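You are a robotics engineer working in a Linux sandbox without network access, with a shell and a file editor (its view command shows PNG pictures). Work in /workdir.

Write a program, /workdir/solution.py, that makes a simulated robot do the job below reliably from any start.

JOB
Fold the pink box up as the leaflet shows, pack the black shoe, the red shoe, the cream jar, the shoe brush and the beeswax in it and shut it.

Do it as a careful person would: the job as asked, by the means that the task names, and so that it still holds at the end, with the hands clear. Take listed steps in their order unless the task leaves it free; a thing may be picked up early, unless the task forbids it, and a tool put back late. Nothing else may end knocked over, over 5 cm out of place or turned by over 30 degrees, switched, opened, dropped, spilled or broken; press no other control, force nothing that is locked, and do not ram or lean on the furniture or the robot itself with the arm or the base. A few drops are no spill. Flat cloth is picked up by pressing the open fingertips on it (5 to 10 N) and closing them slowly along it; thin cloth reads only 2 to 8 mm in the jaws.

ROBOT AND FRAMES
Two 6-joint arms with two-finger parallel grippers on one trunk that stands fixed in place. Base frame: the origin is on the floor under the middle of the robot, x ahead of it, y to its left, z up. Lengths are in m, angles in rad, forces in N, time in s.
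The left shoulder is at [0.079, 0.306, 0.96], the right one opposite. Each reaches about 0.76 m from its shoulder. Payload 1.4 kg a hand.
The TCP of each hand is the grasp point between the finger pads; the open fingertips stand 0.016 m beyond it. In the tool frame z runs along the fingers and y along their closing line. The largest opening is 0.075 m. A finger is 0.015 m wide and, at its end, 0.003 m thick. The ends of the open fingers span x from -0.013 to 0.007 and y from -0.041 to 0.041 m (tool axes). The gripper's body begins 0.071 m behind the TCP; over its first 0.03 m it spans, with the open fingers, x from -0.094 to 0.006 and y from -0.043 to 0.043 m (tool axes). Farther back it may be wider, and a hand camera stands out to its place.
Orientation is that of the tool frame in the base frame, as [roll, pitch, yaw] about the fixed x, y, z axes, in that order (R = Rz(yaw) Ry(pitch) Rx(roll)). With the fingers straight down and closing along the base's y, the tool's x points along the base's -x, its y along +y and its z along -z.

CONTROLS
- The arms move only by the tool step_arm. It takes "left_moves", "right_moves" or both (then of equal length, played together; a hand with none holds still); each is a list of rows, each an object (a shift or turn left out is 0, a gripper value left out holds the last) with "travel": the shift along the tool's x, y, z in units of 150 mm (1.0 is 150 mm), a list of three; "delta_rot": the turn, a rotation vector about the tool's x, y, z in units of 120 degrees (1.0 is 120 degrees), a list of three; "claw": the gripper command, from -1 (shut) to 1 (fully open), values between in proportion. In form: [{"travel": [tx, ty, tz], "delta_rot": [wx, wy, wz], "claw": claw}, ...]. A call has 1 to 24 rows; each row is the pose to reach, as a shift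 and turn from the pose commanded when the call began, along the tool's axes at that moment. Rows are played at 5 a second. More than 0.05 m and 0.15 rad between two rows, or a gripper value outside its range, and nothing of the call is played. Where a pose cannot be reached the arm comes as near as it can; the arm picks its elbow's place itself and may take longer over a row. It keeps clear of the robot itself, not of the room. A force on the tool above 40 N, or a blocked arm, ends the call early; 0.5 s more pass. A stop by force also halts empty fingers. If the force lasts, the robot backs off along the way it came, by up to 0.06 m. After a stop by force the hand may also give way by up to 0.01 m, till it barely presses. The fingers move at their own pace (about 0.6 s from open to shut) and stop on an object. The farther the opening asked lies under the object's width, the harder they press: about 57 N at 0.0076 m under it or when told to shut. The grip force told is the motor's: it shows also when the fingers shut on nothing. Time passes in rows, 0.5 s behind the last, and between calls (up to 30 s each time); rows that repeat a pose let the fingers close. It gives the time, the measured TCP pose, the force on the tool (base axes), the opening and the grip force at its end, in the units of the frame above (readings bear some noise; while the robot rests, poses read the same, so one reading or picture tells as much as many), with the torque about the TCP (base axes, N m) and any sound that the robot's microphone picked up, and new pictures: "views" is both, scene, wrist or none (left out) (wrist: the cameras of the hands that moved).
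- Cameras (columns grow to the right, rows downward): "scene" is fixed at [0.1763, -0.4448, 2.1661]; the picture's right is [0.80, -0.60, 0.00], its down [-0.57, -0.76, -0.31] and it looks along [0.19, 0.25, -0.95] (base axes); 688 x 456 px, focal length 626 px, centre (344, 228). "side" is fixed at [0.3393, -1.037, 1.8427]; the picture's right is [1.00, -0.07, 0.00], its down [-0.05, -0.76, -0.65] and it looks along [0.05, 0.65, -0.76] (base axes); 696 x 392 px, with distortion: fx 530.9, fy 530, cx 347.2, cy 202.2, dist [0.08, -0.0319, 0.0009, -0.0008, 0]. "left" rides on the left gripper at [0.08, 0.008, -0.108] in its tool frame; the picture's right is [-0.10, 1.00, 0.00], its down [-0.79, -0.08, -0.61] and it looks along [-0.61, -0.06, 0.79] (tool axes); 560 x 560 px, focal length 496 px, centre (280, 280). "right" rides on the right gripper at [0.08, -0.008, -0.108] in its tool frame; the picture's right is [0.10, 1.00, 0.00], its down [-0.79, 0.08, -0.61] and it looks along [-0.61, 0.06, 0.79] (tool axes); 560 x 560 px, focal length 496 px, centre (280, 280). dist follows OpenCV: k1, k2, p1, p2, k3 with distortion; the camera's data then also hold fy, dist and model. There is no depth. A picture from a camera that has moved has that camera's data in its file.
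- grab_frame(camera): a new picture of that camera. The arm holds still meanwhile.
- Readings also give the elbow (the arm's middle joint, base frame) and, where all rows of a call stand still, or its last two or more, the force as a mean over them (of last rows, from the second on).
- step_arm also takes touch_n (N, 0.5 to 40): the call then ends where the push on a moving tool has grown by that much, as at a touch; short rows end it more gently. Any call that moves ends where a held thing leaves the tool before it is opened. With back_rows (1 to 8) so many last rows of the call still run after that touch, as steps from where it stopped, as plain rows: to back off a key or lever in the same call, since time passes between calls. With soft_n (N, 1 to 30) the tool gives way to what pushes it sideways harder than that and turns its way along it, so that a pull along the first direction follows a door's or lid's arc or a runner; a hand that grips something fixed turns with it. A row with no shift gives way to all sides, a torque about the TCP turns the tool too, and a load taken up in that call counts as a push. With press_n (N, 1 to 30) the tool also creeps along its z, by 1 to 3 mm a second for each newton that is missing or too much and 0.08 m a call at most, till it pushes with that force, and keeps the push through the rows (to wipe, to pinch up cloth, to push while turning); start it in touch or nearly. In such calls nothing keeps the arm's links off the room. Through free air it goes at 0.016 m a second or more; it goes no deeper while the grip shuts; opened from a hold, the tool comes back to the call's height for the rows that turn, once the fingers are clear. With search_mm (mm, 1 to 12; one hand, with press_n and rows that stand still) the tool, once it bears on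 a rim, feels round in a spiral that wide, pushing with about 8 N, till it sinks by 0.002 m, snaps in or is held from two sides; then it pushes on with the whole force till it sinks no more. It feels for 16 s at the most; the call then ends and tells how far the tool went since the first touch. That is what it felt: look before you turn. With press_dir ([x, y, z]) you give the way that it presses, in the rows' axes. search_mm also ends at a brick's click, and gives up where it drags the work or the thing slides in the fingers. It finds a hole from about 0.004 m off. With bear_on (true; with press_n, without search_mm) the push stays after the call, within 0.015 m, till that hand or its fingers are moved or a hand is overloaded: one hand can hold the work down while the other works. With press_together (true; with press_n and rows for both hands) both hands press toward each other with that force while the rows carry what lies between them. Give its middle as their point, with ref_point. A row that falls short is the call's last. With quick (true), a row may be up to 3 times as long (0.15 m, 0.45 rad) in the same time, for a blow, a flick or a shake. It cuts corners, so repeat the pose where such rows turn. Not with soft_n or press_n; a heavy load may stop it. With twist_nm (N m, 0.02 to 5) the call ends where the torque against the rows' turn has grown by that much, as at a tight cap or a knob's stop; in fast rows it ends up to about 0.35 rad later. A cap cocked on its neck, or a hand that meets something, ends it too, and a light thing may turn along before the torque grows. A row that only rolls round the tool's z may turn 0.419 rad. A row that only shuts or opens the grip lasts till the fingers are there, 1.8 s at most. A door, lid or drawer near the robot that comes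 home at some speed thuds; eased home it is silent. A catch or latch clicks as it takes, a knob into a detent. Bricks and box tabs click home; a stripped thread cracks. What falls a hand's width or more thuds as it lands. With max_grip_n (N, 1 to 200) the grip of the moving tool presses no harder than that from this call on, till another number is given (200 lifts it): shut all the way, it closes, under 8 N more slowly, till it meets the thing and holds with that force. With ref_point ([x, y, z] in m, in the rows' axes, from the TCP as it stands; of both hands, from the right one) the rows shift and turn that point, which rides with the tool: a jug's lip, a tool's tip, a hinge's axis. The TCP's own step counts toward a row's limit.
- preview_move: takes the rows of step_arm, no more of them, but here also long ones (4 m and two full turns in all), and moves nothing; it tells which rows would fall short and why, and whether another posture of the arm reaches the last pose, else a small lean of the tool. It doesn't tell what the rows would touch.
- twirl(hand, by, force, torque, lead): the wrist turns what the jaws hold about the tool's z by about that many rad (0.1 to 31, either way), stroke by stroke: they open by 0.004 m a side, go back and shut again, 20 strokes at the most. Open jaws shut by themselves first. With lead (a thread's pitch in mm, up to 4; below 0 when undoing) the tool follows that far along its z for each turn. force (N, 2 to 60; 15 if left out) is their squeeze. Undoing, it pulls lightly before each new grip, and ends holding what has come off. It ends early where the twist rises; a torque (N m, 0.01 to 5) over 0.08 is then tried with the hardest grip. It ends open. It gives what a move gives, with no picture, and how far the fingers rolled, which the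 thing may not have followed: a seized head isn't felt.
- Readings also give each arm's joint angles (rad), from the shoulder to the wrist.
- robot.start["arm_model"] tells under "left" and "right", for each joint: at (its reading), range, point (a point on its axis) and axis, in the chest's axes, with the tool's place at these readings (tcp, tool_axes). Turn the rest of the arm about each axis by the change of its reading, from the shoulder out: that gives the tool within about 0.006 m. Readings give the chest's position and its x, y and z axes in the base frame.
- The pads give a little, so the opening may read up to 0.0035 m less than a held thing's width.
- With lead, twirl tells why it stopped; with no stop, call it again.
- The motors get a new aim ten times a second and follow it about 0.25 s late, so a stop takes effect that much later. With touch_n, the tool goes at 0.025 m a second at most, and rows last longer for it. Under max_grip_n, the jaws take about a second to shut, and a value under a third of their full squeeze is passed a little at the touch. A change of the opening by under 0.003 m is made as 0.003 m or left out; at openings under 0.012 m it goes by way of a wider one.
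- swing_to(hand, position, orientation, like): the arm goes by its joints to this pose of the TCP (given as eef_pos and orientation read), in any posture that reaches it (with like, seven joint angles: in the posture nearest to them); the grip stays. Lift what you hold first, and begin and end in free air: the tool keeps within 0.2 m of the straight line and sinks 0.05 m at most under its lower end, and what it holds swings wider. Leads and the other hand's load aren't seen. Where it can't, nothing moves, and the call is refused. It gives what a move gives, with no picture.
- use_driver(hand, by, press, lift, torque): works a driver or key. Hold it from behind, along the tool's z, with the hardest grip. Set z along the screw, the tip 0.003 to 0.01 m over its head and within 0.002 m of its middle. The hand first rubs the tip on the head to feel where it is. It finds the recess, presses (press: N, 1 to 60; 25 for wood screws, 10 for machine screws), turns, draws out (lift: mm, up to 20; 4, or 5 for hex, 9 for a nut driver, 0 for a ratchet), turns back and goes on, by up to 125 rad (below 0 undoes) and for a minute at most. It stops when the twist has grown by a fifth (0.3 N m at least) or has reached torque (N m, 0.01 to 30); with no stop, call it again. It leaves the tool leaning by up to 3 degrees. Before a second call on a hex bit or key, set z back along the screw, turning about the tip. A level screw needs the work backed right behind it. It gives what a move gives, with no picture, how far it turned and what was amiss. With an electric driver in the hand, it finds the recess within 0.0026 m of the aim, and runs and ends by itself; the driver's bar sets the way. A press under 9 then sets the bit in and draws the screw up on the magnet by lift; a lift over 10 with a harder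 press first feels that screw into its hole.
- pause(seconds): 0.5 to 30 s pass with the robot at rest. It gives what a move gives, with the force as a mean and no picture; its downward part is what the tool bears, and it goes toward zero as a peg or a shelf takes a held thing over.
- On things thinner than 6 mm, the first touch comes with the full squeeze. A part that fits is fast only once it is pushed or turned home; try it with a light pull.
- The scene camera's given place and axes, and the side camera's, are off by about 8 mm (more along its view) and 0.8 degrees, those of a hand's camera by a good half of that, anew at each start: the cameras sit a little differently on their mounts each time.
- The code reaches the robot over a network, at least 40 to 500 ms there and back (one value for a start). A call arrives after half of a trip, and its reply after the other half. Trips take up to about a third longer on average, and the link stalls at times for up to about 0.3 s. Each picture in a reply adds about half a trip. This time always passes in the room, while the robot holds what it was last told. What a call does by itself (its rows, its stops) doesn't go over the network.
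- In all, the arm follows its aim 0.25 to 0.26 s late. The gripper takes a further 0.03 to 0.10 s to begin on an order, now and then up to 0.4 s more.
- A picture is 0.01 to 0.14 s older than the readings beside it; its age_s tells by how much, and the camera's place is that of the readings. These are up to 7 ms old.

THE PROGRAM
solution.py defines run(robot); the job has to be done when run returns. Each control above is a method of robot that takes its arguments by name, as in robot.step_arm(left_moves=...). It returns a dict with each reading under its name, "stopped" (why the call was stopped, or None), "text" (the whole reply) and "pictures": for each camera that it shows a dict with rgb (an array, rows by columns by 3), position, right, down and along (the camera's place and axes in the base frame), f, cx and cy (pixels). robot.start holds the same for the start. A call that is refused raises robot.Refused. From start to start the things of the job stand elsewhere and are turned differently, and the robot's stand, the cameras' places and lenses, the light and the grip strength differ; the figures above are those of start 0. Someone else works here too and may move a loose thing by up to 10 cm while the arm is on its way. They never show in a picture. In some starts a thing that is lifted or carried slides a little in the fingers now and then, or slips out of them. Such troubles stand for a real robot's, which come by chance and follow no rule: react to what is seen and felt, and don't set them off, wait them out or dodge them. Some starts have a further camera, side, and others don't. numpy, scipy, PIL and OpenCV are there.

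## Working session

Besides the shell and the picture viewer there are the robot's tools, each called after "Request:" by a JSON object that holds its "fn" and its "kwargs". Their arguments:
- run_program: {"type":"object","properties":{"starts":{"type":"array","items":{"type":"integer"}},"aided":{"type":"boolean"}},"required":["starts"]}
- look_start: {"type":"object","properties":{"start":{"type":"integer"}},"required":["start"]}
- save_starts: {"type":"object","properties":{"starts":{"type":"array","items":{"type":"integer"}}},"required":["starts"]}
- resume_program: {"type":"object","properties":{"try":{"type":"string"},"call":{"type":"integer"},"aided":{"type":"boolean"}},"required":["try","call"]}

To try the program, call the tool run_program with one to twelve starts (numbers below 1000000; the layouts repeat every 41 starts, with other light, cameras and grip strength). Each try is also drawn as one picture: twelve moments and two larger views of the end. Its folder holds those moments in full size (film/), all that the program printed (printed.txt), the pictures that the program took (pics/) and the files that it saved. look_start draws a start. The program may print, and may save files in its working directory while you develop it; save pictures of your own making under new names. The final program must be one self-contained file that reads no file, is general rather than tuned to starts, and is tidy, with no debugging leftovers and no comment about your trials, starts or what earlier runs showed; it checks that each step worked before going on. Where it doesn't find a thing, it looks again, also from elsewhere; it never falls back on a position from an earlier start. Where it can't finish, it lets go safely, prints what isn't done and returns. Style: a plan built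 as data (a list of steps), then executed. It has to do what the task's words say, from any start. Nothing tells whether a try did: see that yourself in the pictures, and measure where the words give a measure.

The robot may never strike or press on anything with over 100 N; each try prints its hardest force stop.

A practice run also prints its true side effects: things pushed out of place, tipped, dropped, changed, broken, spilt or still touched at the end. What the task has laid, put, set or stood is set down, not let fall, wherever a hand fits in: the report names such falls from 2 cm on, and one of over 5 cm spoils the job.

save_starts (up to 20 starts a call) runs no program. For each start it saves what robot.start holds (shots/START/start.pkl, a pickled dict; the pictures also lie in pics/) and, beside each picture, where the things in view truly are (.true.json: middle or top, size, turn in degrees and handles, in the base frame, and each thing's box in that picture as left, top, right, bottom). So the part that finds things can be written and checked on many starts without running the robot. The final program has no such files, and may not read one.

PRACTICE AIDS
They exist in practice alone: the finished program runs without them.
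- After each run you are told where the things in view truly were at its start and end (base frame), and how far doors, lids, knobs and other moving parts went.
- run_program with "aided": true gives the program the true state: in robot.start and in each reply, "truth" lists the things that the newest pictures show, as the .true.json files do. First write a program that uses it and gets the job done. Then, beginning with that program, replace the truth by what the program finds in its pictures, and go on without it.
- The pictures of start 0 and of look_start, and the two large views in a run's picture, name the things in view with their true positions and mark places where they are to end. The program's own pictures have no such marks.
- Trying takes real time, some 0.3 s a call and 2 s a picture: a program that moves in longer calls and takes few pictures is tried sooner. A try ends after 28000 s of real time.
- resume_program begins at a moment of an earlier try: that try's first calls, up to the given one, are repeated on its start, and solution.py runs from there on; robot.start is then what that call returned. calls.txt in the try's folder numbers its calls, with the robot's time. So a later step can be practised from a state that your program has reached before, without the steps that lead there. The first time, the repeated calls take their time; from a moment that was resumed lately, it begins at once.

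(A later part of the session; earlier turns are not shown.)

Request:
{"fn": "run_program", "kwargs": {"starts": [495,496,497,498,499,500,501,502,503,509,524,529]}}

```text
start 495: the program ran to its end; ended at 1814 s after 971 calls; force stops 0; side effects: none; picture: runs/119_start495/film.png
truly, at the start (base frame, m): pink box middle [0.441, -0.044, 0.741], turned 5.0 degrees; black shoe middle [0.668, 0.235, 0.755], turned -164.0 degrees; pink box inside top [0.441, -0.042, 0.743], turned 5.0 degrees; red shoe middle [0.498, 0.294, 0.755], turned -121.0 degrees; cream jar middle [0.452, -0.285, 0.755], turned -104.0 degrees; shoe brush middle [0.581, -0.284, 0.753], turned -113.0 degrees; beeswax middle [0.681, -0.281, 0.751], turned 173.0 degrees; red last forepart middle [0.427, -0.53, 0.767], turned -90.0 degrees; green last forepart middle [0.426, -0.615, 0.767], turned -90.0 degrees; orange last forepart middle [0.426, -0.445, 0.767], turned -90.0 degrees; yellow last forepart middle [0.571, -0.53, 0.767], turned -90.0 degrees; blue last forepart middle [0.571, -0.615, 0.767], turned -90.0 degrees; pink box lid flap middle [0.417, 0.209, 0.741], turned to 0.0 degrees (shut 90.0, open 0.0); pink box left lid wing middle [0.293, 0.119, 0.741], turned to 0.0 degrees (shut 90.0, open 0.0); pink box lid middle [0.425, 0.129, 0.741], turned to -0.0 degrees (shut 90.0, open 0.0)
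truly, at the end (base frame, m): pink box middle [0.428, -0.132, 0.741], turned 150.0 degrees; black shoe middle [0.403, -0.09, 0.758], turned -120.0 degrees; pink box inside top [0.427, -0.134, 0.743], turned 150.0 degrees; red shoe middle [0.369, -0.141, 0.758], turned -121.0 degrees; cream jar middle [0.513, -0.157, 0.758], turned -169.0 degrees; shoe brush middle [0.468, -0.194, 0.756], turned -132.0 degrees; beeswax middle [0.471, -0.133, 0.754], turned 57.0 degrees; red last forepart middle [0.427, -0.53, 0.767], turned -90.0 degrees; green last forepart middle [0.426, -0.615, 0.767], turned -90.0 degrees; orange last forepart middle [0.426, -0.445, 0.767], turned -90.0 degrees; yellow last forepart middle [0.571, -0.53, 0.767], turned -90.0 degrees; blue last forepart middle [0.571, -0.615, 0.767], turned -90.0 degrees
truly, parts that move: pink box lid flap turns from 90 (shut) to 0 (open) degrees: 0 at the start, 0 to 116.2 on the way, 83.6 at the end; pink box left lid wing turns from 90 (shut) to 0 (open) degrees: 0 at the start, 0 to 148.8 on the way, 87.3 at the end; pink box lid turns from 90 (shut) to 0 (open) degrees: -0 at the start, -0.8 to 95.8 on the way, 95.8 at the end; pink box left back ear turns from 90 (shut) to 0 (open) degrees: 0 at the start, -35.4 to 152.7 on the way, 89.3 at the end; pink box back wall turns from 90 (shut) to 0 (open) degrees: -0 at the start, -0.8 to 90.7 on the way, 87.1 at the end; pink box left side turns from 90 (shut) to 0 (open) degrees: 0 at the start, 0 to 149.6 on the way, 89 at the end; pink box right lid wing turns from 90 (shut) to 0 (open) degrees: 0 at the start, 0 to 149.1 on the way, 87.4 at the end; pink box right back ear turns from 90 (shut) to 0 (open) degrees: 0 at the start, -39.2 to 146 on the way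, 89.3 at the end
Setback: the left side slipped off the finger
Setback: a move was stopped (stopped in row 1 (left hand): the arm was blocked; the commanded pose is now the measured one)
The box is folded, packed and shut.

start 496: the program ran to its end; ended at 1825 s after 992 calls; force stops 0; side effects: none; picture: runs/119_start496/film.png
truly, at the start (base frame, m): pink box middle [0.318, -0.143, 0.741], turned -171.0 degrees; black shoe middle [0.446, 0.13, 0.755], turned 124.0 degrees; pink box inside top [0.319, -0.145, 0.743], turned -171.0 degrees; red shoe middle [0.406, 0.236, 0.755], turned -104.0 degrees; cream jar middle [0.51, -0.239, 0.755], turned 85.0 degrees; shoe brush middle [0.269, -0.491, 0.753], turned 12.0 degrees; beeswax middle [0.525, -0.425, 0.751], turned 84.0 degrees; pink box lid middle [0.346, -0.315, 0.741], turned to 0.0 degrees (shut 90.0, open 0.0); pink box inner wall middle [0.297, -0.008, 0.741], turned to 0.0 degrees (shut 90.0, open 0.0); pink box wall top middle [0.301, -0.031, 0.741], turned to -0.0 degrees (shut 90.0, open 0.0); pink box lid flap middle [0.358, -0.394, 0.741], turned to 0.0 degrees (shut 90.0, open 0.0); pink box front wall middle [0.304, -0.054, 0.741], turned to -0.0 degrees (shut 90.0, open 0.0); pink box back wall middle [0.333, -0.232, 0.741], turned to -0.0 degrees (shut 90.0, open 0.0); pink box right lid wing middle [0.215, -0.338, 0.741], turned to 0.0 degrees (shut 90.0, open 0.0); pink box right front ear middle [0.164, -0.075, 0.741], turned to 0.0 degrees (shut 90.0, open 0.0); pink box right back ear middle [0.192, -0.253, 0.741], turned to 0.0 degrees (shut 90.0, open 0.0)
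truly, at the end (base frame, m): pink box middle [0.401, -0.075, 0.741], turned 149.0 degrees; black shoe middle [0.372, -0.029, 0.758], turned -120.0 degrees; pink box inside top [0.4, -0.077, 0.743], turned 149.0 degrees; red shoe middle [0.347, -0.078, 0.758], turned 60.0 degrees; cream jar middle [0.482, -0.099, 0.758], turned 29.0 degrees; shoe brush middle [0.43, -0.139, 0.756], turned -121.0 degrees; beeswax middle [0.439, -0.075, 0.754], turned -120.0 degrees; orange last forepart middle [0.276, -0.595, 0.767], turned -90.0 degrees; red last forepart middle [0.277, -0.68, 0.767], turned -90.0 degrees; green last forepart middle [0.276, -0.765, 0.767], turned -90.0 degrees; yellow last forepart middle [0.421, -0.68, 0.767], turned -90.0 degrees; blue last forepart middle [0.421, -0.765, 0.767], turned -90.0 degrees
truly, parts that move: pink box lid turns from 90 (shut) to 0 (open) degrees: 0 at the start, -1.3 to 95.8 on the way, 95.8 at the end; pink box inner wall turns from 90 (shut) to 0 (open) degrees: 0 at the start, -0.2 to 110.8 on the way, 99 at the end; pink box wall top turns from 90 (shut) to 0 (open) degrees: -0 at the start, -0.2 to 97.4 on the way, 79.8 at the end; pink box lid flap turns from 90 (shut) to 0 (open) degrees: 0 at the start, -0.4 to 115.4 on the way, 83.7 at the end; pink box front wall turns from 90 (shut) to 0 (open) degrees: -0 at the start, -2 to 91.5 on the way, 89.4 at the end; pink box back wall turns from 90 (shut) to 0 (open) degrees: -0 at the start, -0.8 to 90.6 on the way, 87.1 at the end; pink box right lid wing turns from 90 (shut) to 0 (open) degrees: 0 at the start, 0 to 149.7 on the way, 87.4 at the end; pink box right front ear turns from 90 (shut) to 0 (open) degrees: 0 at the start, -42.2 to 153 on the way, 89.5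 at the end
Setback: the box is not where it was
Setback: the box is not where it was
Setback: the box is not where it was
Setback: the shoe brush is not where it was
The box is folded, packed and shut.

start 497: the program ran to its end; ended at 1725 s after 957 calls; force stops 0; side effects: none; picture: runs/119_start497/film.png
truly, at the start (base frame, m): pink box middle [0.401, -0.195, 0.741], turned -4.0 degrees; black shoe middle [0.306, 0.242, 0.755], turned 152.0 degrees; pink box inside top [0.401, -0.193, 0.743], turned -4.0 degrees; red shoe middle [0.562, 0.193, 0.755], turned 60.0 degrees; cream jar middle [0.313, -0.436, 0.755], turned -3.0 degrees; shoe brush middle [0.404, -0.375, 0.753], turned 107.0 degrees; beeswax middle [0.498, -0.437, 0.751], turned -26.0 degrees; pink box left lid wing middle [0.282, -0.009, 0.741], turned to 0.0 degrees (shut 90.0, open 0.0); pink box inner wall middle [0.391, -0.331, 0.741], turned to 0.0 degrees (shut 90.0, open 0.0); pink box wall top middle [0.393, -0.308, 0.741], turned to -0.0 degrees (shut 90.0, open 0.0); pink box front wall middle [0.394, -0.284, 0.741], turned to -0.0 degrees (shut 90.0, open 0.0); pink box left front ear middle [0.253, -0.276, 0.741], turned to 0.0 degrees (shut 90.0, open 0.0); pink box left back ear middle [0.266, -0.096, 0.741], turned to 0.0 degrees (shut 90.0, open 0.0); pink box lid flap middle [0.419, 0.059, 0.741], turned to 0.0 degrees (shut 90.0, open 0.0); pink box lid middle [0.414, -0.021, 0.741], turned to -0.0 degrees (shut 90.0, open 0.0); pink box left side middle [0.259, -0.184, 0.741], turned to 0.0 degrees (shut 90.0, open 0.0)
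truly, at the end (base frame, m): pink box middle [0.467, 0.131, 0.741], turned 29.0 degrees; black shoe middle [0.514, 0.144, 0.758], turned -61.0 degrees; pink box inside top [0.466, 0.133, 0.743], turned 29.0 degrees; red shoe middle [0.493, 0.194, 0.758], turned 130.0 degrees; cream jar middle [0.404, 0.073, 0.758], turned -11.0 degrees; shoe brush middle [0.39, 0.134, 0.756], turned 119.0 degrees; beeswax middle [0.446, 0.099, 0.754], turned 119.0 degrees; orange last forepart middle [0.326, -0.545, 0.767], turned -90.0 degrees; red last forepart middle [0.327, -0.63, 0.767], turned -90.0 degrees; green last forepart middle [0.326, -0.715, 0.767], turned -90.0 degrees; pink box lid flap middle [0.345, 0.35, 0.772], turned to 26.7 degrees (shut 90.0, open 0.0); yellow last forepart middle [0.471, -0.63, 0.767], turned -90.0 degrees; blue last forepart middle [0.471, -0.715, 0.767], turned -90.0 degrees; pink box lid middle [0.383, 0.283, 0.756], turned to -2.0 degrees (shut 90.0, open 0.0); pink box left lid wing middle [0.279, 0.226, 0.771], turned to 87.0 degrees (shut 90.0, open 0.0); pink box right lid wing middle [0.485, 0.341, 0.771], turned to 87.0 degrees (shut 90.0, open 0.0)
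truly, parts that move: pink box left lid wing turns from 90 (shut) to 0 (open) degrees: 0 at the start, -0.1 to 148.7 on the way, 87 at the end; pink box inner wall turns from 90 (shut) to 0 (open) degrees: 0 at the start, 0 to 110.1 on the way, 94.6 at the end; pink box wall top turns from 90 (shut) to 0 (open) degrees: -0 at the start, -0.1 to 97.9 on the way, 84.4 at the end; pink box front wall turns from 90 (shut) to 0 (open) degrees: -0 at the start, -1.5 to 91.3 on the way, 89.3 at the end; pink box left front ear turns from 90 (shut) to 0 (open) degrees: 0 at the start, -42.5 to 152.9 on the way, 89.5 at the end; pink box left back ear turns from 90 (shut) to 0 (open) degrees: 0 at the start, -43.1 to 152.9 on the way, 88.9 at the end; pink box lid flap turns from 90 (shut) to 0 (open) degrees: 0 at the start, -0.1 to 114.6 on the way, 26.7 at the end; pink box lid turns from 90 (shut) to 0 (open) degrees: -0 at the start, -4.2 to 12.9 on the way, -2 at the end
Setback: a move was stopped (stopped in row 16 (left hand): the arm was blocked (hand on something outside); the commanded pose is now the measured one)
Setback: a move was stopped (stopped in row 16 (left hand): the arm was blocked (hand on something outside); the commanded pose is now the measured one)
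Setback: the fingers came down on the black shoe
Setback: the fingers did not hook over the lid's rim
Setback: there is no place for the box at which the arms can go on
Setback: there is no place for the box at which the arms can go on
Setback: there is no place for the box at which the arms can go on
Setback: there is no place for the box at which the arms can go on
Setback: there is no place for the box at which the arms can go on
Setback: there is no place for the box at which the arms can go on
Setback: there is no place for the box at which the arms can go on
Setback: there is no place for the box at which the arms can go on
Setback: there is no place for the box at which the arms can go on
Setback: there is no place for the box at which the arms can go on
Setback: there is no place for the box at which the arms can go on
Setback: there is no place for the box at which the arms can go on
Not done: shut the lid

start 498: the program ran to its end; ended at 1777 s after 987 calls; force stops 0; side effects: none; picture: runs/119_start498/film.png
truly, at the start (base frame, m): pink box middle [0.483, -0.178, 0.741], turned 7.0 degrees; black shoe middle [0.408, 0.159, 0.755], turned 143.0 degrees; pink box inside top [0.482, -0.177, 0.743], turned 7.0 degrees; red shoe middle [0.589, 0.224, 0.755], turned -122.0 degrees; cream jar middle [0.662, -0.381, 0.755], turned 91.0 degrees; shoe brush middle [0.43, -0.528, 0.753], turned -74.0 degrees; beeswax middle [0.407, -0.408, 0.751], turned 18.0 degrees; pink box left lid wing middle [0.33, -0.019, 0.741], turned to 0.0 degrees (shut 90.0, open 0.0); pink box left back ear middle [0.331, -0.107, 0.741], turned to 0.0 degrees (shut 90.0, open 0.0); pink box left front ear middle [0.353, -0.286, 0.741], turned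 to 0.0 degrees (shut 90.0, open 0.0); pink box lid flap middle [0.452, 0.074, 0.741], turned to 0.0 degrees (shut 90.0, open 0.0); pink box lid middle [0.461, -0.005, 0.741], turned to -0.0 degrees (shut 90.0, open 0.0); pink box left side middle [0.342, -0.196, 0.741], turned to 0.0 degrees (shut 90.0, open 0.0); pink box back wall middle [0.472, -0.089, 0.741], turned to -0.0 degrees (shut 90.0, open 0.0); pink box inner wall middle [0.499, -0.314, 0.741], turned to 0.0 degrees (shut 90.0, open 0.0); pink box wall top middle [0.497, -0.291, 0.741], turned to -0.0 degrees (shut 90.0, open 0.0)
truly, at the end (base frame, m): pink box middle [0.439, 0.158, 0.741], turned 37.0 degrees; black shoe middle [0.494, 0.17, 0.758], turned 126.0 degrees; pink box inside top [0.438, 0.16, 0.743], turned 37.0 degrees; red shoe middle [0.458, 0.211, 0.758], turned -54.0 degrees; cream jar middle [0.386, 0.093, 0.758], turned 158.0 degrees; shoe brush middle [0.366, 0.153, 0.756], turned -52.0 degrees; beeswax middle [0.423, 0.123, 0.754], turned 126.0 degrees; orange last forepart middle [0.429, -0.601, 0.767], turned -83.0 degrees; red last forepart middle [0.427, -0.68, 0.767], turned -90.0 degrees; green last forepart middle [0.426, -0.765, 0.767], turned -90.0 degrees; yellow last forepart middle [0.571, -0.68, 0.767], turned -90.0 degrees
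truly, parts that move: pink box left lid wing turns from 90 (shut) to 0 (open) degrees: 0 at the start, 0 to 148.6 on the way, 87.4 at the end; pink box left back ear turns from 90 (shut) to 0 (open) degrees: 0 at the start, -25.9 to 152.7 on the way, 89.3 at the end; pink box left front ear turns from 90 (shut) to 0 (open) degrees: 0 at the start, -25.4 to 152.7 on the way, 89.5 at the end; pink box lid flap turns from 90 (shut) to 0 (open) degrees: 0 at the start, 0 to 116.3 on the way, 83.6 at the end; pink box lid turns from 90 (shut) to 0 (open) degrees: -0 at the start, -2.2 to 95.8 on the way, 95.8 at the end; pink box left side turns from 90 (shut) to 0 (open) degrees: 0 at the start, 0 to 146.6 on the way, 88.8 at the end; pink box back wall turns from 90 (shut) to 0 (open) degrees: -0 at the start, -2 to 90.6 on the way, 87.1 at the end; pink box inner wall turns from 90 (shut) to 0 (open) degrees: 0 at the start, 0 to 111.6 on the way, 95.8 at the end
Setback: the left side is not between the jaws
Setback: the cream jar is not where it was
Setback: a move was stopped (stopped in row 5 (right hand): the held thing left the tool; the commanded pose is now the measured one)
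The box is folded, packed and shut.

start 499: the program ran to its end; ended at 1321 s after 778 calls; force stops 0; side effects: none; picture: runs/119_start499/film.png
truly, at the start (base frame, m): pink box middle [0.485, -0.169, 0.741], turned 12.0 degrees; black shoe middle [0.36, 0.208, 0.755], turned -85.0 degrees; pink box inside top [0.485, -0.168, 0.743], turned 12.0 degrees; red shoe middle [0.583, 0.215, 0.755], turned 178.0 degrees; cream jar middle [0.438, -0.402, 0.755], turned 103.0 degrees; shoe brush middle [0.62, -0.454, 0.753], turned -61.0 degrees; beeswax middle [0.522, -0.384, 0.751], turned 82.0 degrees; pink box left lid wing middle [0.319, -0.024, 0.741], turned to 0.0 degrees (shut 90.0, open 0.0); orange last forepart middle [0.376, -0.595, 0.767], turned -90.0 degrees; red last forepart middle [0.377, -0.68, 0.767], turned -90.0 degrees; pink box left back ear middle [0.328, -0.112, 0.741], turned to 0.0 degrees (shut 90.0, open 0.0); pink box lid flap middle [0.432, 0.08, 0.741], turned to 0.0 degrees (shut 90.0, open 0.0); pink box lid middle [0.449, 0.001, 0.741], turned to 0.0 degrees (shut 90.0, open 0.0); green last forepart middle [0.376, -0.765, 0.767], turned -90.0 degrees; pink box back wall middle [0.466, -0.081, 0.741], turned to -0.0 degrees (shut 90.0, open 0.0); pink box left side middle [0.346, -0.199, 0.741], turned to 0.0 degrees (shut 90.0, open 0.0)
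truly, at the end (base frame, m): pink box middle [0.423, -0.114, 0.741], turned 151.0 degrees; black shoe middle [0.392, -0.066, 0.758], turned -118.0 degrees; pink box inside top [0.422, -0.115, 0.743], turned 151.0 degrees; red shoe middle [0.365, -0.122, 0.758], turned -118.0 degrees; cream jar middle [0.507, -0.136, 0.758], turned 61.0 degrees; shoe brush middle [0.457, -0.179, 0.756], turned -118.0 degrees; beeswax middle [0.463, -0.11, 0.754], turned -119.0 degrees; orange last forepart middle [0.376, -0.595, 0.767], turned -90.0 degrees; red last forepart middle [0.377, -0.68, 0.767], turned -90.0 degrees; green last forepart middle [0.376, -0.765, 0.767], turned -90.0 degrees; yellow last forepart middle [0.521, -0.68, 0.767], turned -90.0 degrees; blue last forepart middle [0.521, -0.765, 0.767], turned -90.0 degrees
truly, parts that move: pink box left lid wing turns from 90 (shut) to 0 (open) degrees: 0 at the start, 0 to 148.6 on the way, 87.3 at the end; pink box left back ear turns from 90 (shut) to 0 (open) degrees: 0 at the start, -27.8 to 152.5 on the way, 89.3 at the end; pink box lid flap turns from 90 (shut) to 0 (open) degrees: 0 at the start, 0 to 116.8 on the way, 83.7 at the end; pink box lid turns from 90 (shut) to 0 (open) degrees: 0 at the start, -1.7 to 95.8 on the way, 95.8 at the end; pink box back wall turns from 90 (shut) to 0 (open) degrees: -0 at the start, -2.3 to 90.7 on the way, 87.1 at the end; pink box left side turns from 90 (shut) to 0 (open) degrees: 0 at the start, 0 to 147.8 on the way, 88.8 at the end; pink box left front ear turns from 90 (shut) to 0 (open) degrees: 0 at the start, -27.8 to 152.5 on the way, 89.5 at the end; pink box right lid wing turns from 90 (shut) to 0 (open) degrees: 0 at the start, 0 to 148.8 on the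 way, 87.4 at the end
The box is folded, packed and shut.

start 500: the program ran to its end; ended at 1952 s after 1126 calls; force stops 0; side effects: none; picture: runs/119_start500/film.png
truly, at the start (base frame, m): pink box middle [0.448, -0.113, 0.741], turned -9.0 degrees; black shoe middle [0.326, 0.24, 0.755], turned 161.0 degrees; pink box inside top [0.448, -0.111, 0.743], turned -9.0 degrees; red shoe middle [0.476, 0.307, 0.755], turned 16.0 degrees; cream jar middle [0.582, -0.389, 0.755], turned 127.0 degrees; shoe brush middle [0.335, -0.324, 0.753], turned 19.0 degrees; beeswax middle [0.319, -0.42, 0.751], turned 46.0 degrees; pink box left back ear middle [0.321, -0.003, 0.741], turned to 0.0 degrees (shut 90.0, open 0.0); pink box inner wall middle [0.428, -0.248, 0.741], turned to 0.0 degrees (shut 90.0, open 0.0); pink box left lid wing middle [0.344, 0.082, 0.741], turned to 0.0 degrees (shut 90.0, open 0.0); pink box wall top middle [0.431, -0.225, 0.741], turned to -0.0 degrees (shut 90.0, open 0.0); pink box front wall middle [0.435, -0.201, 0.741], turned to -0.0 degrees (shut 90.0, open 0.0); pink box left side middle [0.307, -0.091, 0.741], turned to 0.0 degrees (shut 90.0, open 0.0); pink box left front ear middle [0.294, -0.182, 0.741], turned to 0.0 degrees (shut 90.0, open 0.0); orange last forepart middle [0.376, -0.495, 0.767], turned -90.0 degrees; pink box back wall middle [0.461, -0.024, 0.741], turned to -0.0 degrees (shut 90.0, open 0.0)
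truly, at the end (base frame, m): pink box middle [0.426, 0.071, 0.741], turned 29.0 degrees; black shoe middle [0.478, 0.075, 0.758], turned 117.0 degrees; pink box inside top [0.425, 0.072, 0.743], turned 29.0 degrees; red shoe middle [0.451, 0.124, 0.758], turned 118.0 degrees; cream jar middle [0.355, 0.012, 0.758], turned 119.0 degrees; beeswax middle [0.399, 0.037, 0.754], turned -56.0 degrees; red last forepart middle [0.377, -0.58, 0.767], turned -90.0 degrees; orange last forepart middle [0.376, -0.495, 0.767], turned -90.0 degrees; green last forepart middle [0.376, -0.665, 0.767], turned -90.0 degrees; yellow last forepart middle [0.521, -0.58, 0.767], turned -90.0 degrees; blue last forepart middle [0.521, -0.665, 0.767], turned -90.0 degrees
truly, parts that move: pink box left back ear turns from 90 (shut) to 0 (open) degrees: 0 at the start, -39 to 152.8 on the way, 89.3 at the end; pink box inner wall turns from 90 (shut) to 0 (open) degrees: 0 at the start, -0.1 to 109.9 on the way, 96.6 at the end; pink box left lid wing turns from 90 (shut) to 0 (open) degrees: 0 at the start, 0 to 148.7 on the way, 87.4 at the end; pink box wall top turns from 90 (shut) to 0 (open) degrees: -0 at the start, -0.2 to 98.2 on the way, 82.4 at the end; pink box front wall turns from 90 (shut) to 0 (open) degrees: -0 at the start, -0.7 to 91.5 on the way, 89.3 at the end; pink box left side turns from 90 (shut) to 0 (open) degrees: 0 at the start, 0 to 150.4 on the way, 90.1 at the end; pink box left front ear turns from 90 (shut) to 0 (open) degrees: 0 at the start, -38.4 to 153 on the way, 89.5 at the end; pink box back wall turns from 90 (shut) to 0 (open) degrees: -0 at the start, -0.5 to 90.6 on the way, 87.1 at the end
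Setback: a move was stopped (stopped in row 4 (right hand): the held thing left the tool; the commanded pose is now the measured one)
Setback: the shoe brush is not where it was
Setback: the right side slipped off the finger
Setback: the front wall slipped off the finger
Setback: the front wall slipped off the finger
The box is folded, packed and shut.

start 501: the program ran to its end; ended at 1603 s after 923 calls; force stops 0; side effects: none; picture: runs/119_start501/film.png
truly, at the start (base frame, m): pink box middle [0.335, -0.152, 0.741], turned -16.0 degrees; black shoe middle [0.217, 0.212, 0.755], turned 11.0 degrees; pink box inside top [0.335, -0.151, 0.743], turned -16.0 degrees; red shoe middle [0.358, 0.228, 0.755], turned -77.0 degrees; cream jar middle [0.243, -0.359, 0.755], turned 52.0 degrees; shoe brush middle [0.33, -0.414, 0.753], turned -164.0 degrees; beeswax middle [0.479, -0.36, 0.751], turned 32.0 degrees; pink box left back ear middle [0.222, -0.028, 0.741], turned to 0.0 degrees (shut 90.0, open 0.0); pink box left lid wing middle [0.255, 0.054, 0.741], turned to 0.0 degrees (shut 90.0, open 0.0); pink box back wall middle [0.359, -0.066, 0.741], turned to -0.0 degrees (shut 90.0, open 0.0); pink box left side middle [0.198, -0.114, 0.741], turned to 0.0 degrees (shut 90.0, open 0.0); pink box lid middle [0.382, 0.016, 0.741], turned to -0.0 degrees (shut 90.0, open 0.0); pink box inner wall middle [0.298, -0.284, 0.741], turned to 0.0 degrees (shut 90.0, open 0.0); pink box wall top middle [0.304, -0.262, 0.741], turned to -0.0 degrees (shut 90.0, open 0.0); pink box front wall middle [0.31, -0.239, 0.741], turned to -0.0 degrees (shut 90.0, open 0.0); pink box lid flap middle [0.403, 0.093, 0.741], turned to 0.0 degrees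 (shut 90.0, open 0.0)
truly, at the end (base frame, m): pink box middle [0.304, -0.033, 0.741], turned 0.0 degrees; black shoe middle [0.352, -0.058, 0.758], turned 91.0 degrees; pink box inside top [0.304, -0.031, 0.743], turned 0.0 degrees; red shoe middle [0.355, -0.003, 0.758], turned -92.0 degrees; cream jar middle [0.222, -0.053, 0.758], turned 53.0 degrees; shoe brush middle [0.243, 0.006, 0.756], turned -90.0 degrees; beeswax middle [0.271, -0.052, 0.754], turned 95.0 degrees; orange last forepart middle [0.276, -0.545, 0.767], turned -90.0 degrees; red last forepart middle [0.277, -0.63, 0.767], turned -90.0 degrees; green last forepart middle [0.276, -0.715, 0.767], turned -90.0 degrees; yellow last forepart middle [0.421, -0.63, 0.767], turned -90.0 degrees; blue last forepart middle [0.421, -0.715, 0.767], turned -90.0 degrees
truly, parts that move: pink box left back ear turns from 90 (shut) to 0 (open) degrees: 0 at the start, -43.2 to 152.6 on the way, 89.3 at the end; pink box left lid wing turns from 90 (shut) to 0 (open) degrees: 0 at the start, -0.2 to 149.6 on the way, 87.4 at the end; pink box back wall turns from 90 (shut) to 0 (open) degrees: -0 at the start, -10 to 90.7 on the way, 87.1 at the end; pink box left side turns from 90 (shut) to 0 (open) degrees: 0 at the start, 0 to 151.5 on the way, 88.8 at the end; pink box lid turns from 90 (shut) to 0 (open) degrees: -0 at the start, -0.6 to 95.8 on the way, 95.8 at the end; pink box inner wall turns from 90 (shut) to 0 (open) degrees: 0 at the start, 0 to 111.7 on the way, 95.7 at the end; pink box wall top turns from 90 (shut) to 0 (open) degrees: -0 at the start, -0 to 98.4 on the way, 83.2 at the end; pink box front wall turns from 90 (shut) to 0 (open) degrees: -0 at the start, -2.4 to 91.5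 on the way, 89.3 at the end
Setback: the hands cannot move the box on
Setback: an arm cannot follow its way
Setback: the left front ear slipped from the jaws
Setback: the left front ear is not between the jaws
The box is folded, packed and shut.

start 502: the program ran to its end; ended at 1643 s after 940 calls; force stops 0; side effects: none; picture: runs/119_start502/film.png
truly, at the start (base frame, m): pink box middle [0.417, -0.117, 0.741], turned 5.0 degrees; black shoe middle [0.445, 0.213, 0.755], turned -152.0 degrees; pink box inside top [0.417, -0.115, 0.743], turned 5.0 degrees; red shoe middle [0.311, 0.245, 0.755], turned 97.0 degrees; cream jar middle [0.306, -0.409, 0.755], turned 86.0 degrees; shoe brush middle [0.638, -0.334, 0.753], turned 178.0 degrees; beeswax middle [0.438, -0.346, 0.751], turned 115.0 degrees; pink box left lid wing middle [0.269, 0.047, 0.741], turned to 0.0 degrees (shut 90.0, open 0.0); pink box left back ear middle [0.267, -0.041, 0.741], turned to 0.0 degrees (shut 90.0, open 0.0); pink box lid middle [0.401, 0.057, 0.741], turned to -0.0 degrees (shut 90.0, open 0.0); pink box back wall middle [0.409, -0.028, 0.741], turned to -0.0 degrees (shut 90.0, open 0.0); pink box left side middle [0.275, -0.13, 0.741], turned to 0.0 degrees (shut 90.0, open 0.0); pink box lid flap middle [0.394, 0.137, 0.741], turned to 0.0 degrees (shut 90.0, open 0.0); pink box left front ear middle [0.284, -0.221, 0.741], turned to 0.0 degrees (shut 90.0, open 0.0); pink box inner wall middle [0.429, -0.253, 0.741], turned to 0.0 degrees (shut 90.0, open 0.0); pink box wall top middle [0.427, -0.23, 0.741], turned to -0.0 degrees (shut 90.0, open 0.0)
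truly, at the end (base frame, m): pink box middle [0.302, 0.022, 0.741], turned -178.0 degrees; black shoe middle [0.255, 0.043, 0.758], turned -88.0 degrees; pink box inside top [0.302, 0.02, 0.743], turned -178.0 degrees; red shoe middle [0.257, -0.011, 0.758], turned 91.0 degrees; cream jar middle [0.386, 0.045, 0.758], turned -55.0 degrees; shoe brush middle [0.365, -0.019, 0.756], turned -89.0 degrees; beeswax middle [0.337, 0.041, 0.754], turned -84.0 degrees; orange last forepart middle [0.326, -0.545, 0.767], turned -90.0 degrees; red last forepart middle [0.327, -0.63, 0.767], turned -90.0 degrees; green last forepart middle [0.326, -0.715, 0.767], turned -90.0 degrees; yellow last forepart middle [0.471, -0.63, 0.767], turned -90.0 degrees; blue last forepart middle [0.471, -0.715, 0.767], turned -90.0 degrees
truly, parts that move: pink box left lid wing turns from 90 (shut) to 0 (open) degrees: 0 at the start, -0.1 to 149.7 on the way, 87.5 at the end; pink box left back ear turns from 90 (shut) to 0 (open) degrees: 0 at the start, -23.7 to 152.2 on the way, 89.3 at the end; pink box lid turns from 90 (shut) to 0 (open) degrees: -0 at the start, -1.9 to 95.8 on the way, 95.8 at the end; pink box back wall turns from 90 (shut) to 0 (open) degrees: -0 at the start, -1.4 to 90.7 on the way, 87.1 at the end; pink box left side turns from 90 (shut) to 0 (open) degrees: 0 at the start, 0 to 145.9 on the way, 88.7 at the end; pink box lid flap turns from 90 (shut) to 0 (open) degrees: 0 at the start, 0 to 115.4 on the way, 83.6 at the end; pink box left front ear turns from 90 (shut) to 0 (open) degrees: 0 at the start, -23.2 to 152.4 on the way, 89.5 at the end; pink box inner wall turns from 90 (shut) to 0 (open) degrees: 0 at the start, 0 to 110.9 on the way, 95.6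 at the end
Setback: the black shoe is not where it was
Setback: an arm cannot follow its way
The box is folded, packed and shut.

start 503: the program ran to its end; ended at 2030 s after 1208 calls; force stops 1, the hardest at 40 N; side effects: none; picture: runs/119_start503/film.png
truly, at the start (base frame, m): pink box middle [0.522, -0.094, 0.741], turned -23.0 degrees; black shoe middle [0.385, 0.218, 0.755], turned 162.0 degrees; pink box inside top [0.522, -0.093, 0.743], turned -23.0 degrees; red shoe middle [0.485, 0.268, 0.755], turned 19.0 degrees; cream jar middle [0.558, -0.346, 0.755], turned 175.0 degrees; shoe brush middle [0.573, -0.453, 0.753], turned -92.0 degrees; beeswax middle [0.363, -0.323, 0.751], turned 11.0 degrees; red last forepart middle [0.427, -0.63, 0.767], turned -90.0 degrees; orange last forepart middle [0.426, -0.545, 0.767], turned -90.0 degrees; pink box left side middle [0.391, -0.038, 0.741], turned to 0.0 degrees (shut 90.0, open 0.0); pink box left back ear middle [0.427, 0.044, 0.741], turned to 0.0 degrees (shut 90.0, open 0.0); green last forepart middle [0.426, -0.715, 0.767], turned -90.0 degrees; pink box left front ear middle [0.355, -0.122, 0.741], turned to 0.0 degrees (shut 90.0, open 0.0); pink box left lid wing middle [0.471, 0.121, 0.741], turned to 0.0 degrees (shut 90.0, open 0.0); yellow last forepart middle [0.571, -0.63, 0.767], turned -90.0 degrees; pink box back wall middle [0.558, -0.012, 0.741], turned to -0.0 degrees (shut 90.0, open 0.0)
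truly, at the end (base frame, m): pink box middle [0.403, 0.098, 0.741], turned 30.0 degrees; black shoe middle [0.453, 0.101, 0.758], turned 120.0 degrees; pink box inside top [0.402, 0.099, 0.743], turned 30.0 degrees; red shoe middle [0.43, 0.151, 0.758], turned 121.0 degrees; cream jar middle [0.341, 0.042, 0.758], turned 57.0 degrees; shoe brush middle [0.33, 0.102, 0.756], turned -61.0 degrees; beeswax middle [0.382, 0.062, 0.754], turned 114.0 degrees; orange last forepart middle [0.426, -0.545, 0.767], turned -90.0 degrees; red last forepart middle [0.427, -0.63, 0.767], turned -90.0 degrees; green last forepart middle [0.426, -0.715, 0.767], turned -90.0 degrees; yellow last forepart middle [0.571, -0.63, 0.767], turned -90.0 degrees
truly, parts that move: pink box left side turns from 90 (shut) to 0 (open) degrees: 0 at the start, 0 to 149.1 on the way, 89 at the end; pink box left back ear turns from 90 (shut) to 0 (open) degrees: 0 at the start, -33.5 to 152.1 on the way, 89.3 at the end; pink box left front ear turns from 90 (shut) to 0 (open) degrees: 0 at the start, -32.9 to 153 on the way, 89.5 at the end; pink box left lid wing turns from 90 (shut) to 0 (open) degrees: 0 at the start, -0.1 to 148.6 on the way, 87.3 at the end; pink box back wall turns from 90 (shut) to 0 (open) degrees: -0 at the start, -2 to 90.6 on the way, 87.1 at the end; pink box lid turns from 90 (shut) to 0 (open) degrees: -0 at the start, -1.5 to 95.8 on the way, 95.8 at the end; pink box lid flap turns from 90 (shut) to 0 (open) degrees: 0 at the start, 0 to 115.9 on the way, 83.6 at the end; pink box inner wall turns from 90 (shut) to 0 (open) degrees: 0 at the start, 0 to 111.5 on the way, 95 at the end
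Setback: an arm cannot follow its way
Setback: an arm cannot follow its way
Setback: a move was stopped (stopped in row 8 (left hand): the force on the tool passed its limit at 40 N (the readings are from after the stop); the commanded pose is now the measured one)
The box is folded, packed and shut.

start 509: the program ran to its end; ended at 2102 s after 1033 calls; force stops 0; side effects: none; picture: runs/119_start509/film.png
truly, at the start (base frame, m): pink box middle [0.39, -0.256, 0.741], turned 11.0 degrees; black shoe middle [0.501, 0.128, 0.755], turned -153.0 degrees; pink box inside top [0.389, -0.255, 0.743], turned 11.0 degrees; red shoe middle [0.388, 0.197, 0.755], turned -6.0 degrees; cream jar middle [0.528, -0.483, 0.755], turned -1.0 degrees; shoe brush middle [0.467, -0.58, 0.753], turned -150.0 degrees; beeswax middle [0.397, -0.483, 0.751], turned -14.0 degrees; pink box left front ear middle [0.267, -0.372, 0.741], turned to 0.0 degrees (shut 90.0, open 0.0); pink box lid flap middle [0.343, -0.006, 0.741], turned to 0.0 degrees (shut 90.0, open 0.0); pink box left side middle [0.25, -0.283, 0.741], turned to 0.0 degrees (shut 90.0, open 0.0); pink box left lid wing middle [0.227, -0.107, 0.741], turned to 0.0 degrees (shut 90.0, open 0.0); pink box lid middle [0.358, -0.085, 0.741], turned to -0.0 degrees (shut 90.0, open 0.0); pink box front wall middle [0.406, -0.345, 0.741], turned to -0.0 degrees (shut 90.0, open 0.0); pink box wall top middle [0.41, -0.368, 0.741], turned to -0.0 degrees (shut 90.0, open 0.0); pink box inner wall middle [0.415, -0.391, 0.741], turned to 0.0 degrees (shut 90.0, open 0.0); pink box left back ear middle [0.234, -0.195, 0.741], turned to 0.0 degrees (shut 90.0, open 0.0)
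truly, at the end (base frame, m): pink box middle [0.307, -0.005, 0.741], turned -1.0 degrees; black shoe middle [0.253, -0.024, 0.758], turned -91.0 degrees; pink box inside top [0.307, -0.004, 0.743], turned -1.0 degrees; red shoe middle [0.261, 0.028, 0.758], turned -88.0 degrees; cream jar middle [0.387, -0.025, 0.758], turned -4.0 degrees; shoe brush middle [0.367, 0.038, 0.756], turned -88.0 degrees; beeswax middle [0.338, -0.026, 0.754], turned -89.0 degrees; orange last forepart middle [0.326, -0.645, 0.767], turned -90.0 degrees; red last forepart middle [0.327, -0.73, 0.767], turned -90.0 degrees; green last forepart middle [0.326, -0.815, 0.767], turned -90.0 degrees; yellow last forepart middle [0.471, -0.73, 0.767], turned -90.0 degrees; blue last forepart middle [0.471, -0.815, 0.767], turned -90.0 degrees
truly, parts that move: pink box left front ear turns from 90 (shut) to 0 (open) degrees: 0 at the start, -36.6 to 145 on the way, 89.5 at the end; pink box lid flap turns from 90 (shut) to 0 (open) degrees: 0 at the start, 0 to 116.2 on the way, 83.7 at the end; pink box left side turns from 90 (shut) to 0 (open) degrees: 0 at the start, 0 to 150.2 on the way, 88.7 at the end; pink box left lid wing turns from 90 (shut) to 0 (open) degrees: 0 at the start, -0.7 to 150.5 on the way, 88.1 at the end; pink box lid turns from 90 (shut) to 0 (open) degrees: -0 at the start, -1.8 to 95.8 on the way, 95.8 at the end; pink box front wall turns from 90 (shut) to 0 (open) degrees: -0 at the start, -1 to 91.1 on the way, 89.3 at the end; pink box wall top turns from 90 (shut) to 0 (open) degrees: -0 at the start, -0.1 to 97.6 on the way, 82.6 at the end; pink box inner wall turns from 90 (shut) to 0 (open) degrees: 0 at the start, -0.1 to 110.7 on the way, 96.3 at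 the end
Setback: an arm cannot follow its way
Setback: an arm cannot follow its way
Setback: the lid flap is not between the jaws
Setback: the box is not where it was
Setback: the box is not where it was
The box is folded, packed and shut.

start 524: the program ran to its end; ended at 1538 s after 856 calls; force stops 0; side effects: none; picture: runs/119_start524/film.png
truly, at the start (base frame, m): pink box middle [0.353, -0.015, 0.741], turned 163.0 degrees; black shoe middle [0.44, 0.244, 0.755], turned -12.0 degrees; pink box inside top [0.352, -0.016, 0.743], turned 163.0 degrees; red shoe middle [0.286, 0.24, 0.755], turned 169.0 degrees; cream jar middle [0.412, -0.448, 0.755], turned -159.0 degrees; shoe brush middle [0.566, -0.409, 0.753], turned -4.0 degrees; beeswax middle [0.339, -0.354, 0.751], turned -8.0 degrees; pink box front wall middle [0.379, 0.071, 0.741], turned to -0.0 degrees (shut 90.0, open 0.0); pink box wall top middle [0.386, 0.094, 0.741], turned to -0.0 degrees (shut 90.0, open 0.0); pink box inner wall middle [0.392, 0.117, 0.741], turned to -0.0 degrees (shut 90.0, open 0.0); pink box right front ear middle [0.243, 0.114, 0.741], turned to 0.0 degrees (shut 90.0, open 0.0); pink box right side middle [0.217, 0.026, 0.741], turned to 0.0 degrees (shut 90.0, open 0.0); pink box lid flap middle [0.28, -0.258, 0.741], turned to 0.0 degrees (shut 90.0, open 0.0); pink box lid middle [0.303, -0.182, 0.741], turned to -0.0 degrees (shut 90.0, open 0.0); pink box left lid wing middle [0.429, -0.222, 0.741], turned to 0.0 degrees (shut 90.0, open 0.0); pink box back wall middle [0.327, -0.101, 0.741], turned to -0.0 degrees (shut 90.0, open 0.0)
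truly, at the end (base frame, m): pink box middle [0.404, -0.087, 0.741], turned 150.0 degrees; black shoe middle [0.371, -0.044, 0.758], turned -118.0 degrees; pink box inside top [0.403, -0.088, 0.743], turned 150.0 degrees; red shoe middle [0.343, -0.09, 0.758], turned 53.0 degrees; cream jar middle [0.485, -0.112, 0.758], turned 161.0 degrees; shoe brush middle [0.439, -0.157, 0.756], turned 61.0 degrees; beeswax middle [0.445, -0.088, 0.754], turned 59.0 degrees; orange last forepart middle [0.326, -0.545, 0.767], turned -90.0 degrees; red last forepart middle [0.327, -0.63, 0.767], turned -90.0 degrees; green last forepart middle [0.326, -0.715, 0.767], turned -90.0 degrees; yellow last forepart middle [0.471, -0.63, 0.767], turned -90.0 degrees; blue last forepart middle [0.471, -0.715, 0.767], turned -90.0 degrees
truly, parts that move: pink box front wall turns from 90 (shut) to 0 (open) degrees: -0 at the start, -0 to 91 on the way, 89.3 at the end; pink box wall top turns from 90 (shut) to 0 (open) degrees: -0 at the start, -1.1 to 97.9 on the way, 81.9 at the end; pink box inner wall turns from 90 (shut) to 0 (open) degrees: -0 at the start, -0.7 to 109.2 on the way, 97 at the end; pink box right front ear turns from 90 (shut) to 0 (open) degrees: 0 at the start, -27.1 to 149.3 on the way, 89.5 at the end; pink box right side turns from 90 (shut) to 0 (open) degrees: 0 at the start, 0 to 147.2 on the way, 89 at the end; pink box lid flap turns from 90 (shut) to 0 (open) degrees: 0 at the start, 0 to 116 on the way, 83.6 at the end; pink box lid turns from 90 (shut) to 0 (open) degrees: -0 at the start, -3.2 to 95.8 on the way, 95.8 at the end; pink box left lid wing turns from 90 (shut) to 0 (open) degrees: 0 at the start, 0 to 148.7 on the way, 87.3 at the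 end
Setback: the left arm's calibration did not come out
The box is folded, packed and shut.

start 529: the program ran to its end; ended at 1921 s after 993 calls; force stops 1, the hardest at 40 N; side effects: none; picture: runs/119_start529/film.png
truly, at the start (base frame, m): pink box middle [0.335, -0.161, 0.741], turned 8.0 degrees; black shoe middle [0.361, 0.24, 0.755], turned -62.0 degrees; pink box inside top [0.335, -0.159, 0.743], turned 8.0 degrees; red shoe middle [0.19, 0.173, 0.755], turned 6.0 degrees; cream jar middle [0.437, -0.37, 0.755], turned -124.0 degrees; shoe brush middle [0.439, -0.516, 0.753], turned -83.0 degrees; beeswax middle [0.238, -0.409, 0.751], turned -137.0 degrees; pink box lid middle [0.312, 0.012, 0.741], turned to -0.0 degrees (shut 90.0, open 0.0); pink box back wall middle [0.323, -0.072, 0.741], turned to -0.0 degrees (shut 90.0, open 0.0); pink box left lid wing middle [0.18, -0.004, 0.741], turned to 0.0 degrees (shut 90.0, open 0.0); pink box lid flap middle [0.301, 0.091, 0.741], turned to 0.0 degrees (shut 90.0, open 0.0); pink box left back ear middle [0.182, -0.092, 0.741], turned to 0.0 degrees (shut 90.0, open 0.0); pink box left front ear middle [0.207, -0.271, 0.741], turned to 0.0 degrees (shut 90.0, open 0.0); pink box right lid wing middle [0.442, 0.032, 0.741], turned to 0.0 degrees (shut 90.0, open 0.0); pink box inner wall middle [0.353, -0.297, 0.741], turned to 0.0 degrees (shut 90.0, open 0.0); pink box left side middle [0.194, -0.18, 0.741], turned to 0.0 degrees (shut 90.0, open 0.0)
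truly, at the end (base frame, m): pink box middle [0.306, -0.004, 0.741], turned -1.0 degrees; black shoe middle [0.355, -0.031, 0.758], turned -93.0 degrees; pink box inside top [0.306, -0.002, 0.743], turned -1.0 degrees; red shoe middle [0.357, 0.027, 0.758], turned -91.0 degrees; cream jar middle [0.219, -0.024, 0.758], turned -125.0 degrees; shoe brush middle [0.25, 0.036, 0.756], turned -91.0 degrees; beeswax middle [0.27, -0.027, 0.754], turned -89.0 degrees; orange last forepart middle [0.277, -0.545, 0.767], turned -90.0 degrees; red last forepart middle [0.277, -0.63, 0.767], turned -90.0 degrees; green last forepart middle [0.277, -0.715, 0.767], turned -90.0 degrees; yellow last forepart middle [0.422, -0.63, 0.767], turned -90.0 degrees; blue last forepart middle [0.422, -0.715, 0.767], turned -90.0 degrees
truly, parts that move: pink box lid turns from 90 (shut) to 0 (open) degrees: -0 at the start, -0.6 to 95.8 on the way, 95.8 at the end; pink box back wall turns from 90 (shut) to 0 (open) degrees: -0 at the start, -0.6 to 90.6 on the way, 87.1 at the end; pink box left lid wing turns from 90 (shut) to 0 (open) degrees: 0 at the start, -0.4 to 149.9 on the way, 87.4 at the end; pink box lid flap turns from 90 (shut) to 0 (open) degrees: 0 at the start, 0 to 117 on the way, 83.6 at the end; pink box left back ear turns from 90 (shut) to 0 (open) degrees: 0 at the start, -38.9 to 151.3 on the way, 89.3 at the end; pink box left front ear turns from 90 (shut) to 0 (open) degrees: 0 at the start, -38.3 to 152.7 on the way, 89.5 at the end; pink box right lid wing turns from 90 (shut) to 0 (open) degrees: 0 at the start, 0 to 148.1 on the way, 87.3 at the end; pink box inner wall turns from 90 (shut) to 0 (open) degrees: 0 at the start, 0 to 109.3 on the way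, 94.6 at the end
Setback: a move was stopped (stopped in row 2 (left hand): the force on the tool passed its limit at 40 N (the readings are from after the stop); the commanded pose is now the measured one)
Setback: a move was stopped (stopped in row 16 (right hand): the arm was blocked (hand on something outside); the commanded pose is now the measured one)
Setback: a move was stopped (stopped in row 1 (right hand): the arm was blocked (hand on something outside); the commanded pose is now the measured one)
The box is folded, packed and shut.
```

```bash
cd /workdir; cmp solution.py old/final_a.py && echo same; wc -l solution.py; ls runs | grep '^119' ; ls runs/119_start497; tail -60 runs/119_start497/printed.txt
```

```text
same
2860 solution.py
119_start495
119_start496
119_start497
119_start498
119_start499
119_start500
119_start501
119_start502
119_start503
119_start509
119_start524
119_start529
calls.txt
film
film.png
pics
printed.txt
solution.py
Setback: a move was stopped (stopped in row 16 (left hand): the arm was blocked (hand on something outside); the commanded pose is now the measured one)
Setback: a move was stopped (stopped in row 16 (left hand): the arm was blocked (hand on something outside); the commanded pose is now the measured one)
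Setback: the fingers came down on the black shoe
Setback: the fingers did not hook over the lid's rim
Setback: there is no place for the box at which the arms can go on
Setback: there is no place for the box at which the arms can go on
Setback: there is no place for the box at which the arms can go on
Setback: there is no place for the box at which the arms can go on
Setback: there is no place for the box at which the arms can go on
Setback: there is no place for the box at which the arms can go on
Setback: there is no place for the box at which the arms can go on
Setback: there is no place for the box at which the arms can go on
Setback: there is no place for the box at which the arms can go on
Setback: there is no place for the box at which the arms can go on
Setback: there is no place for the box at which the arms can go on
Setback: there is no place for the box at which the arms can go on
Not done: shut the lid
```

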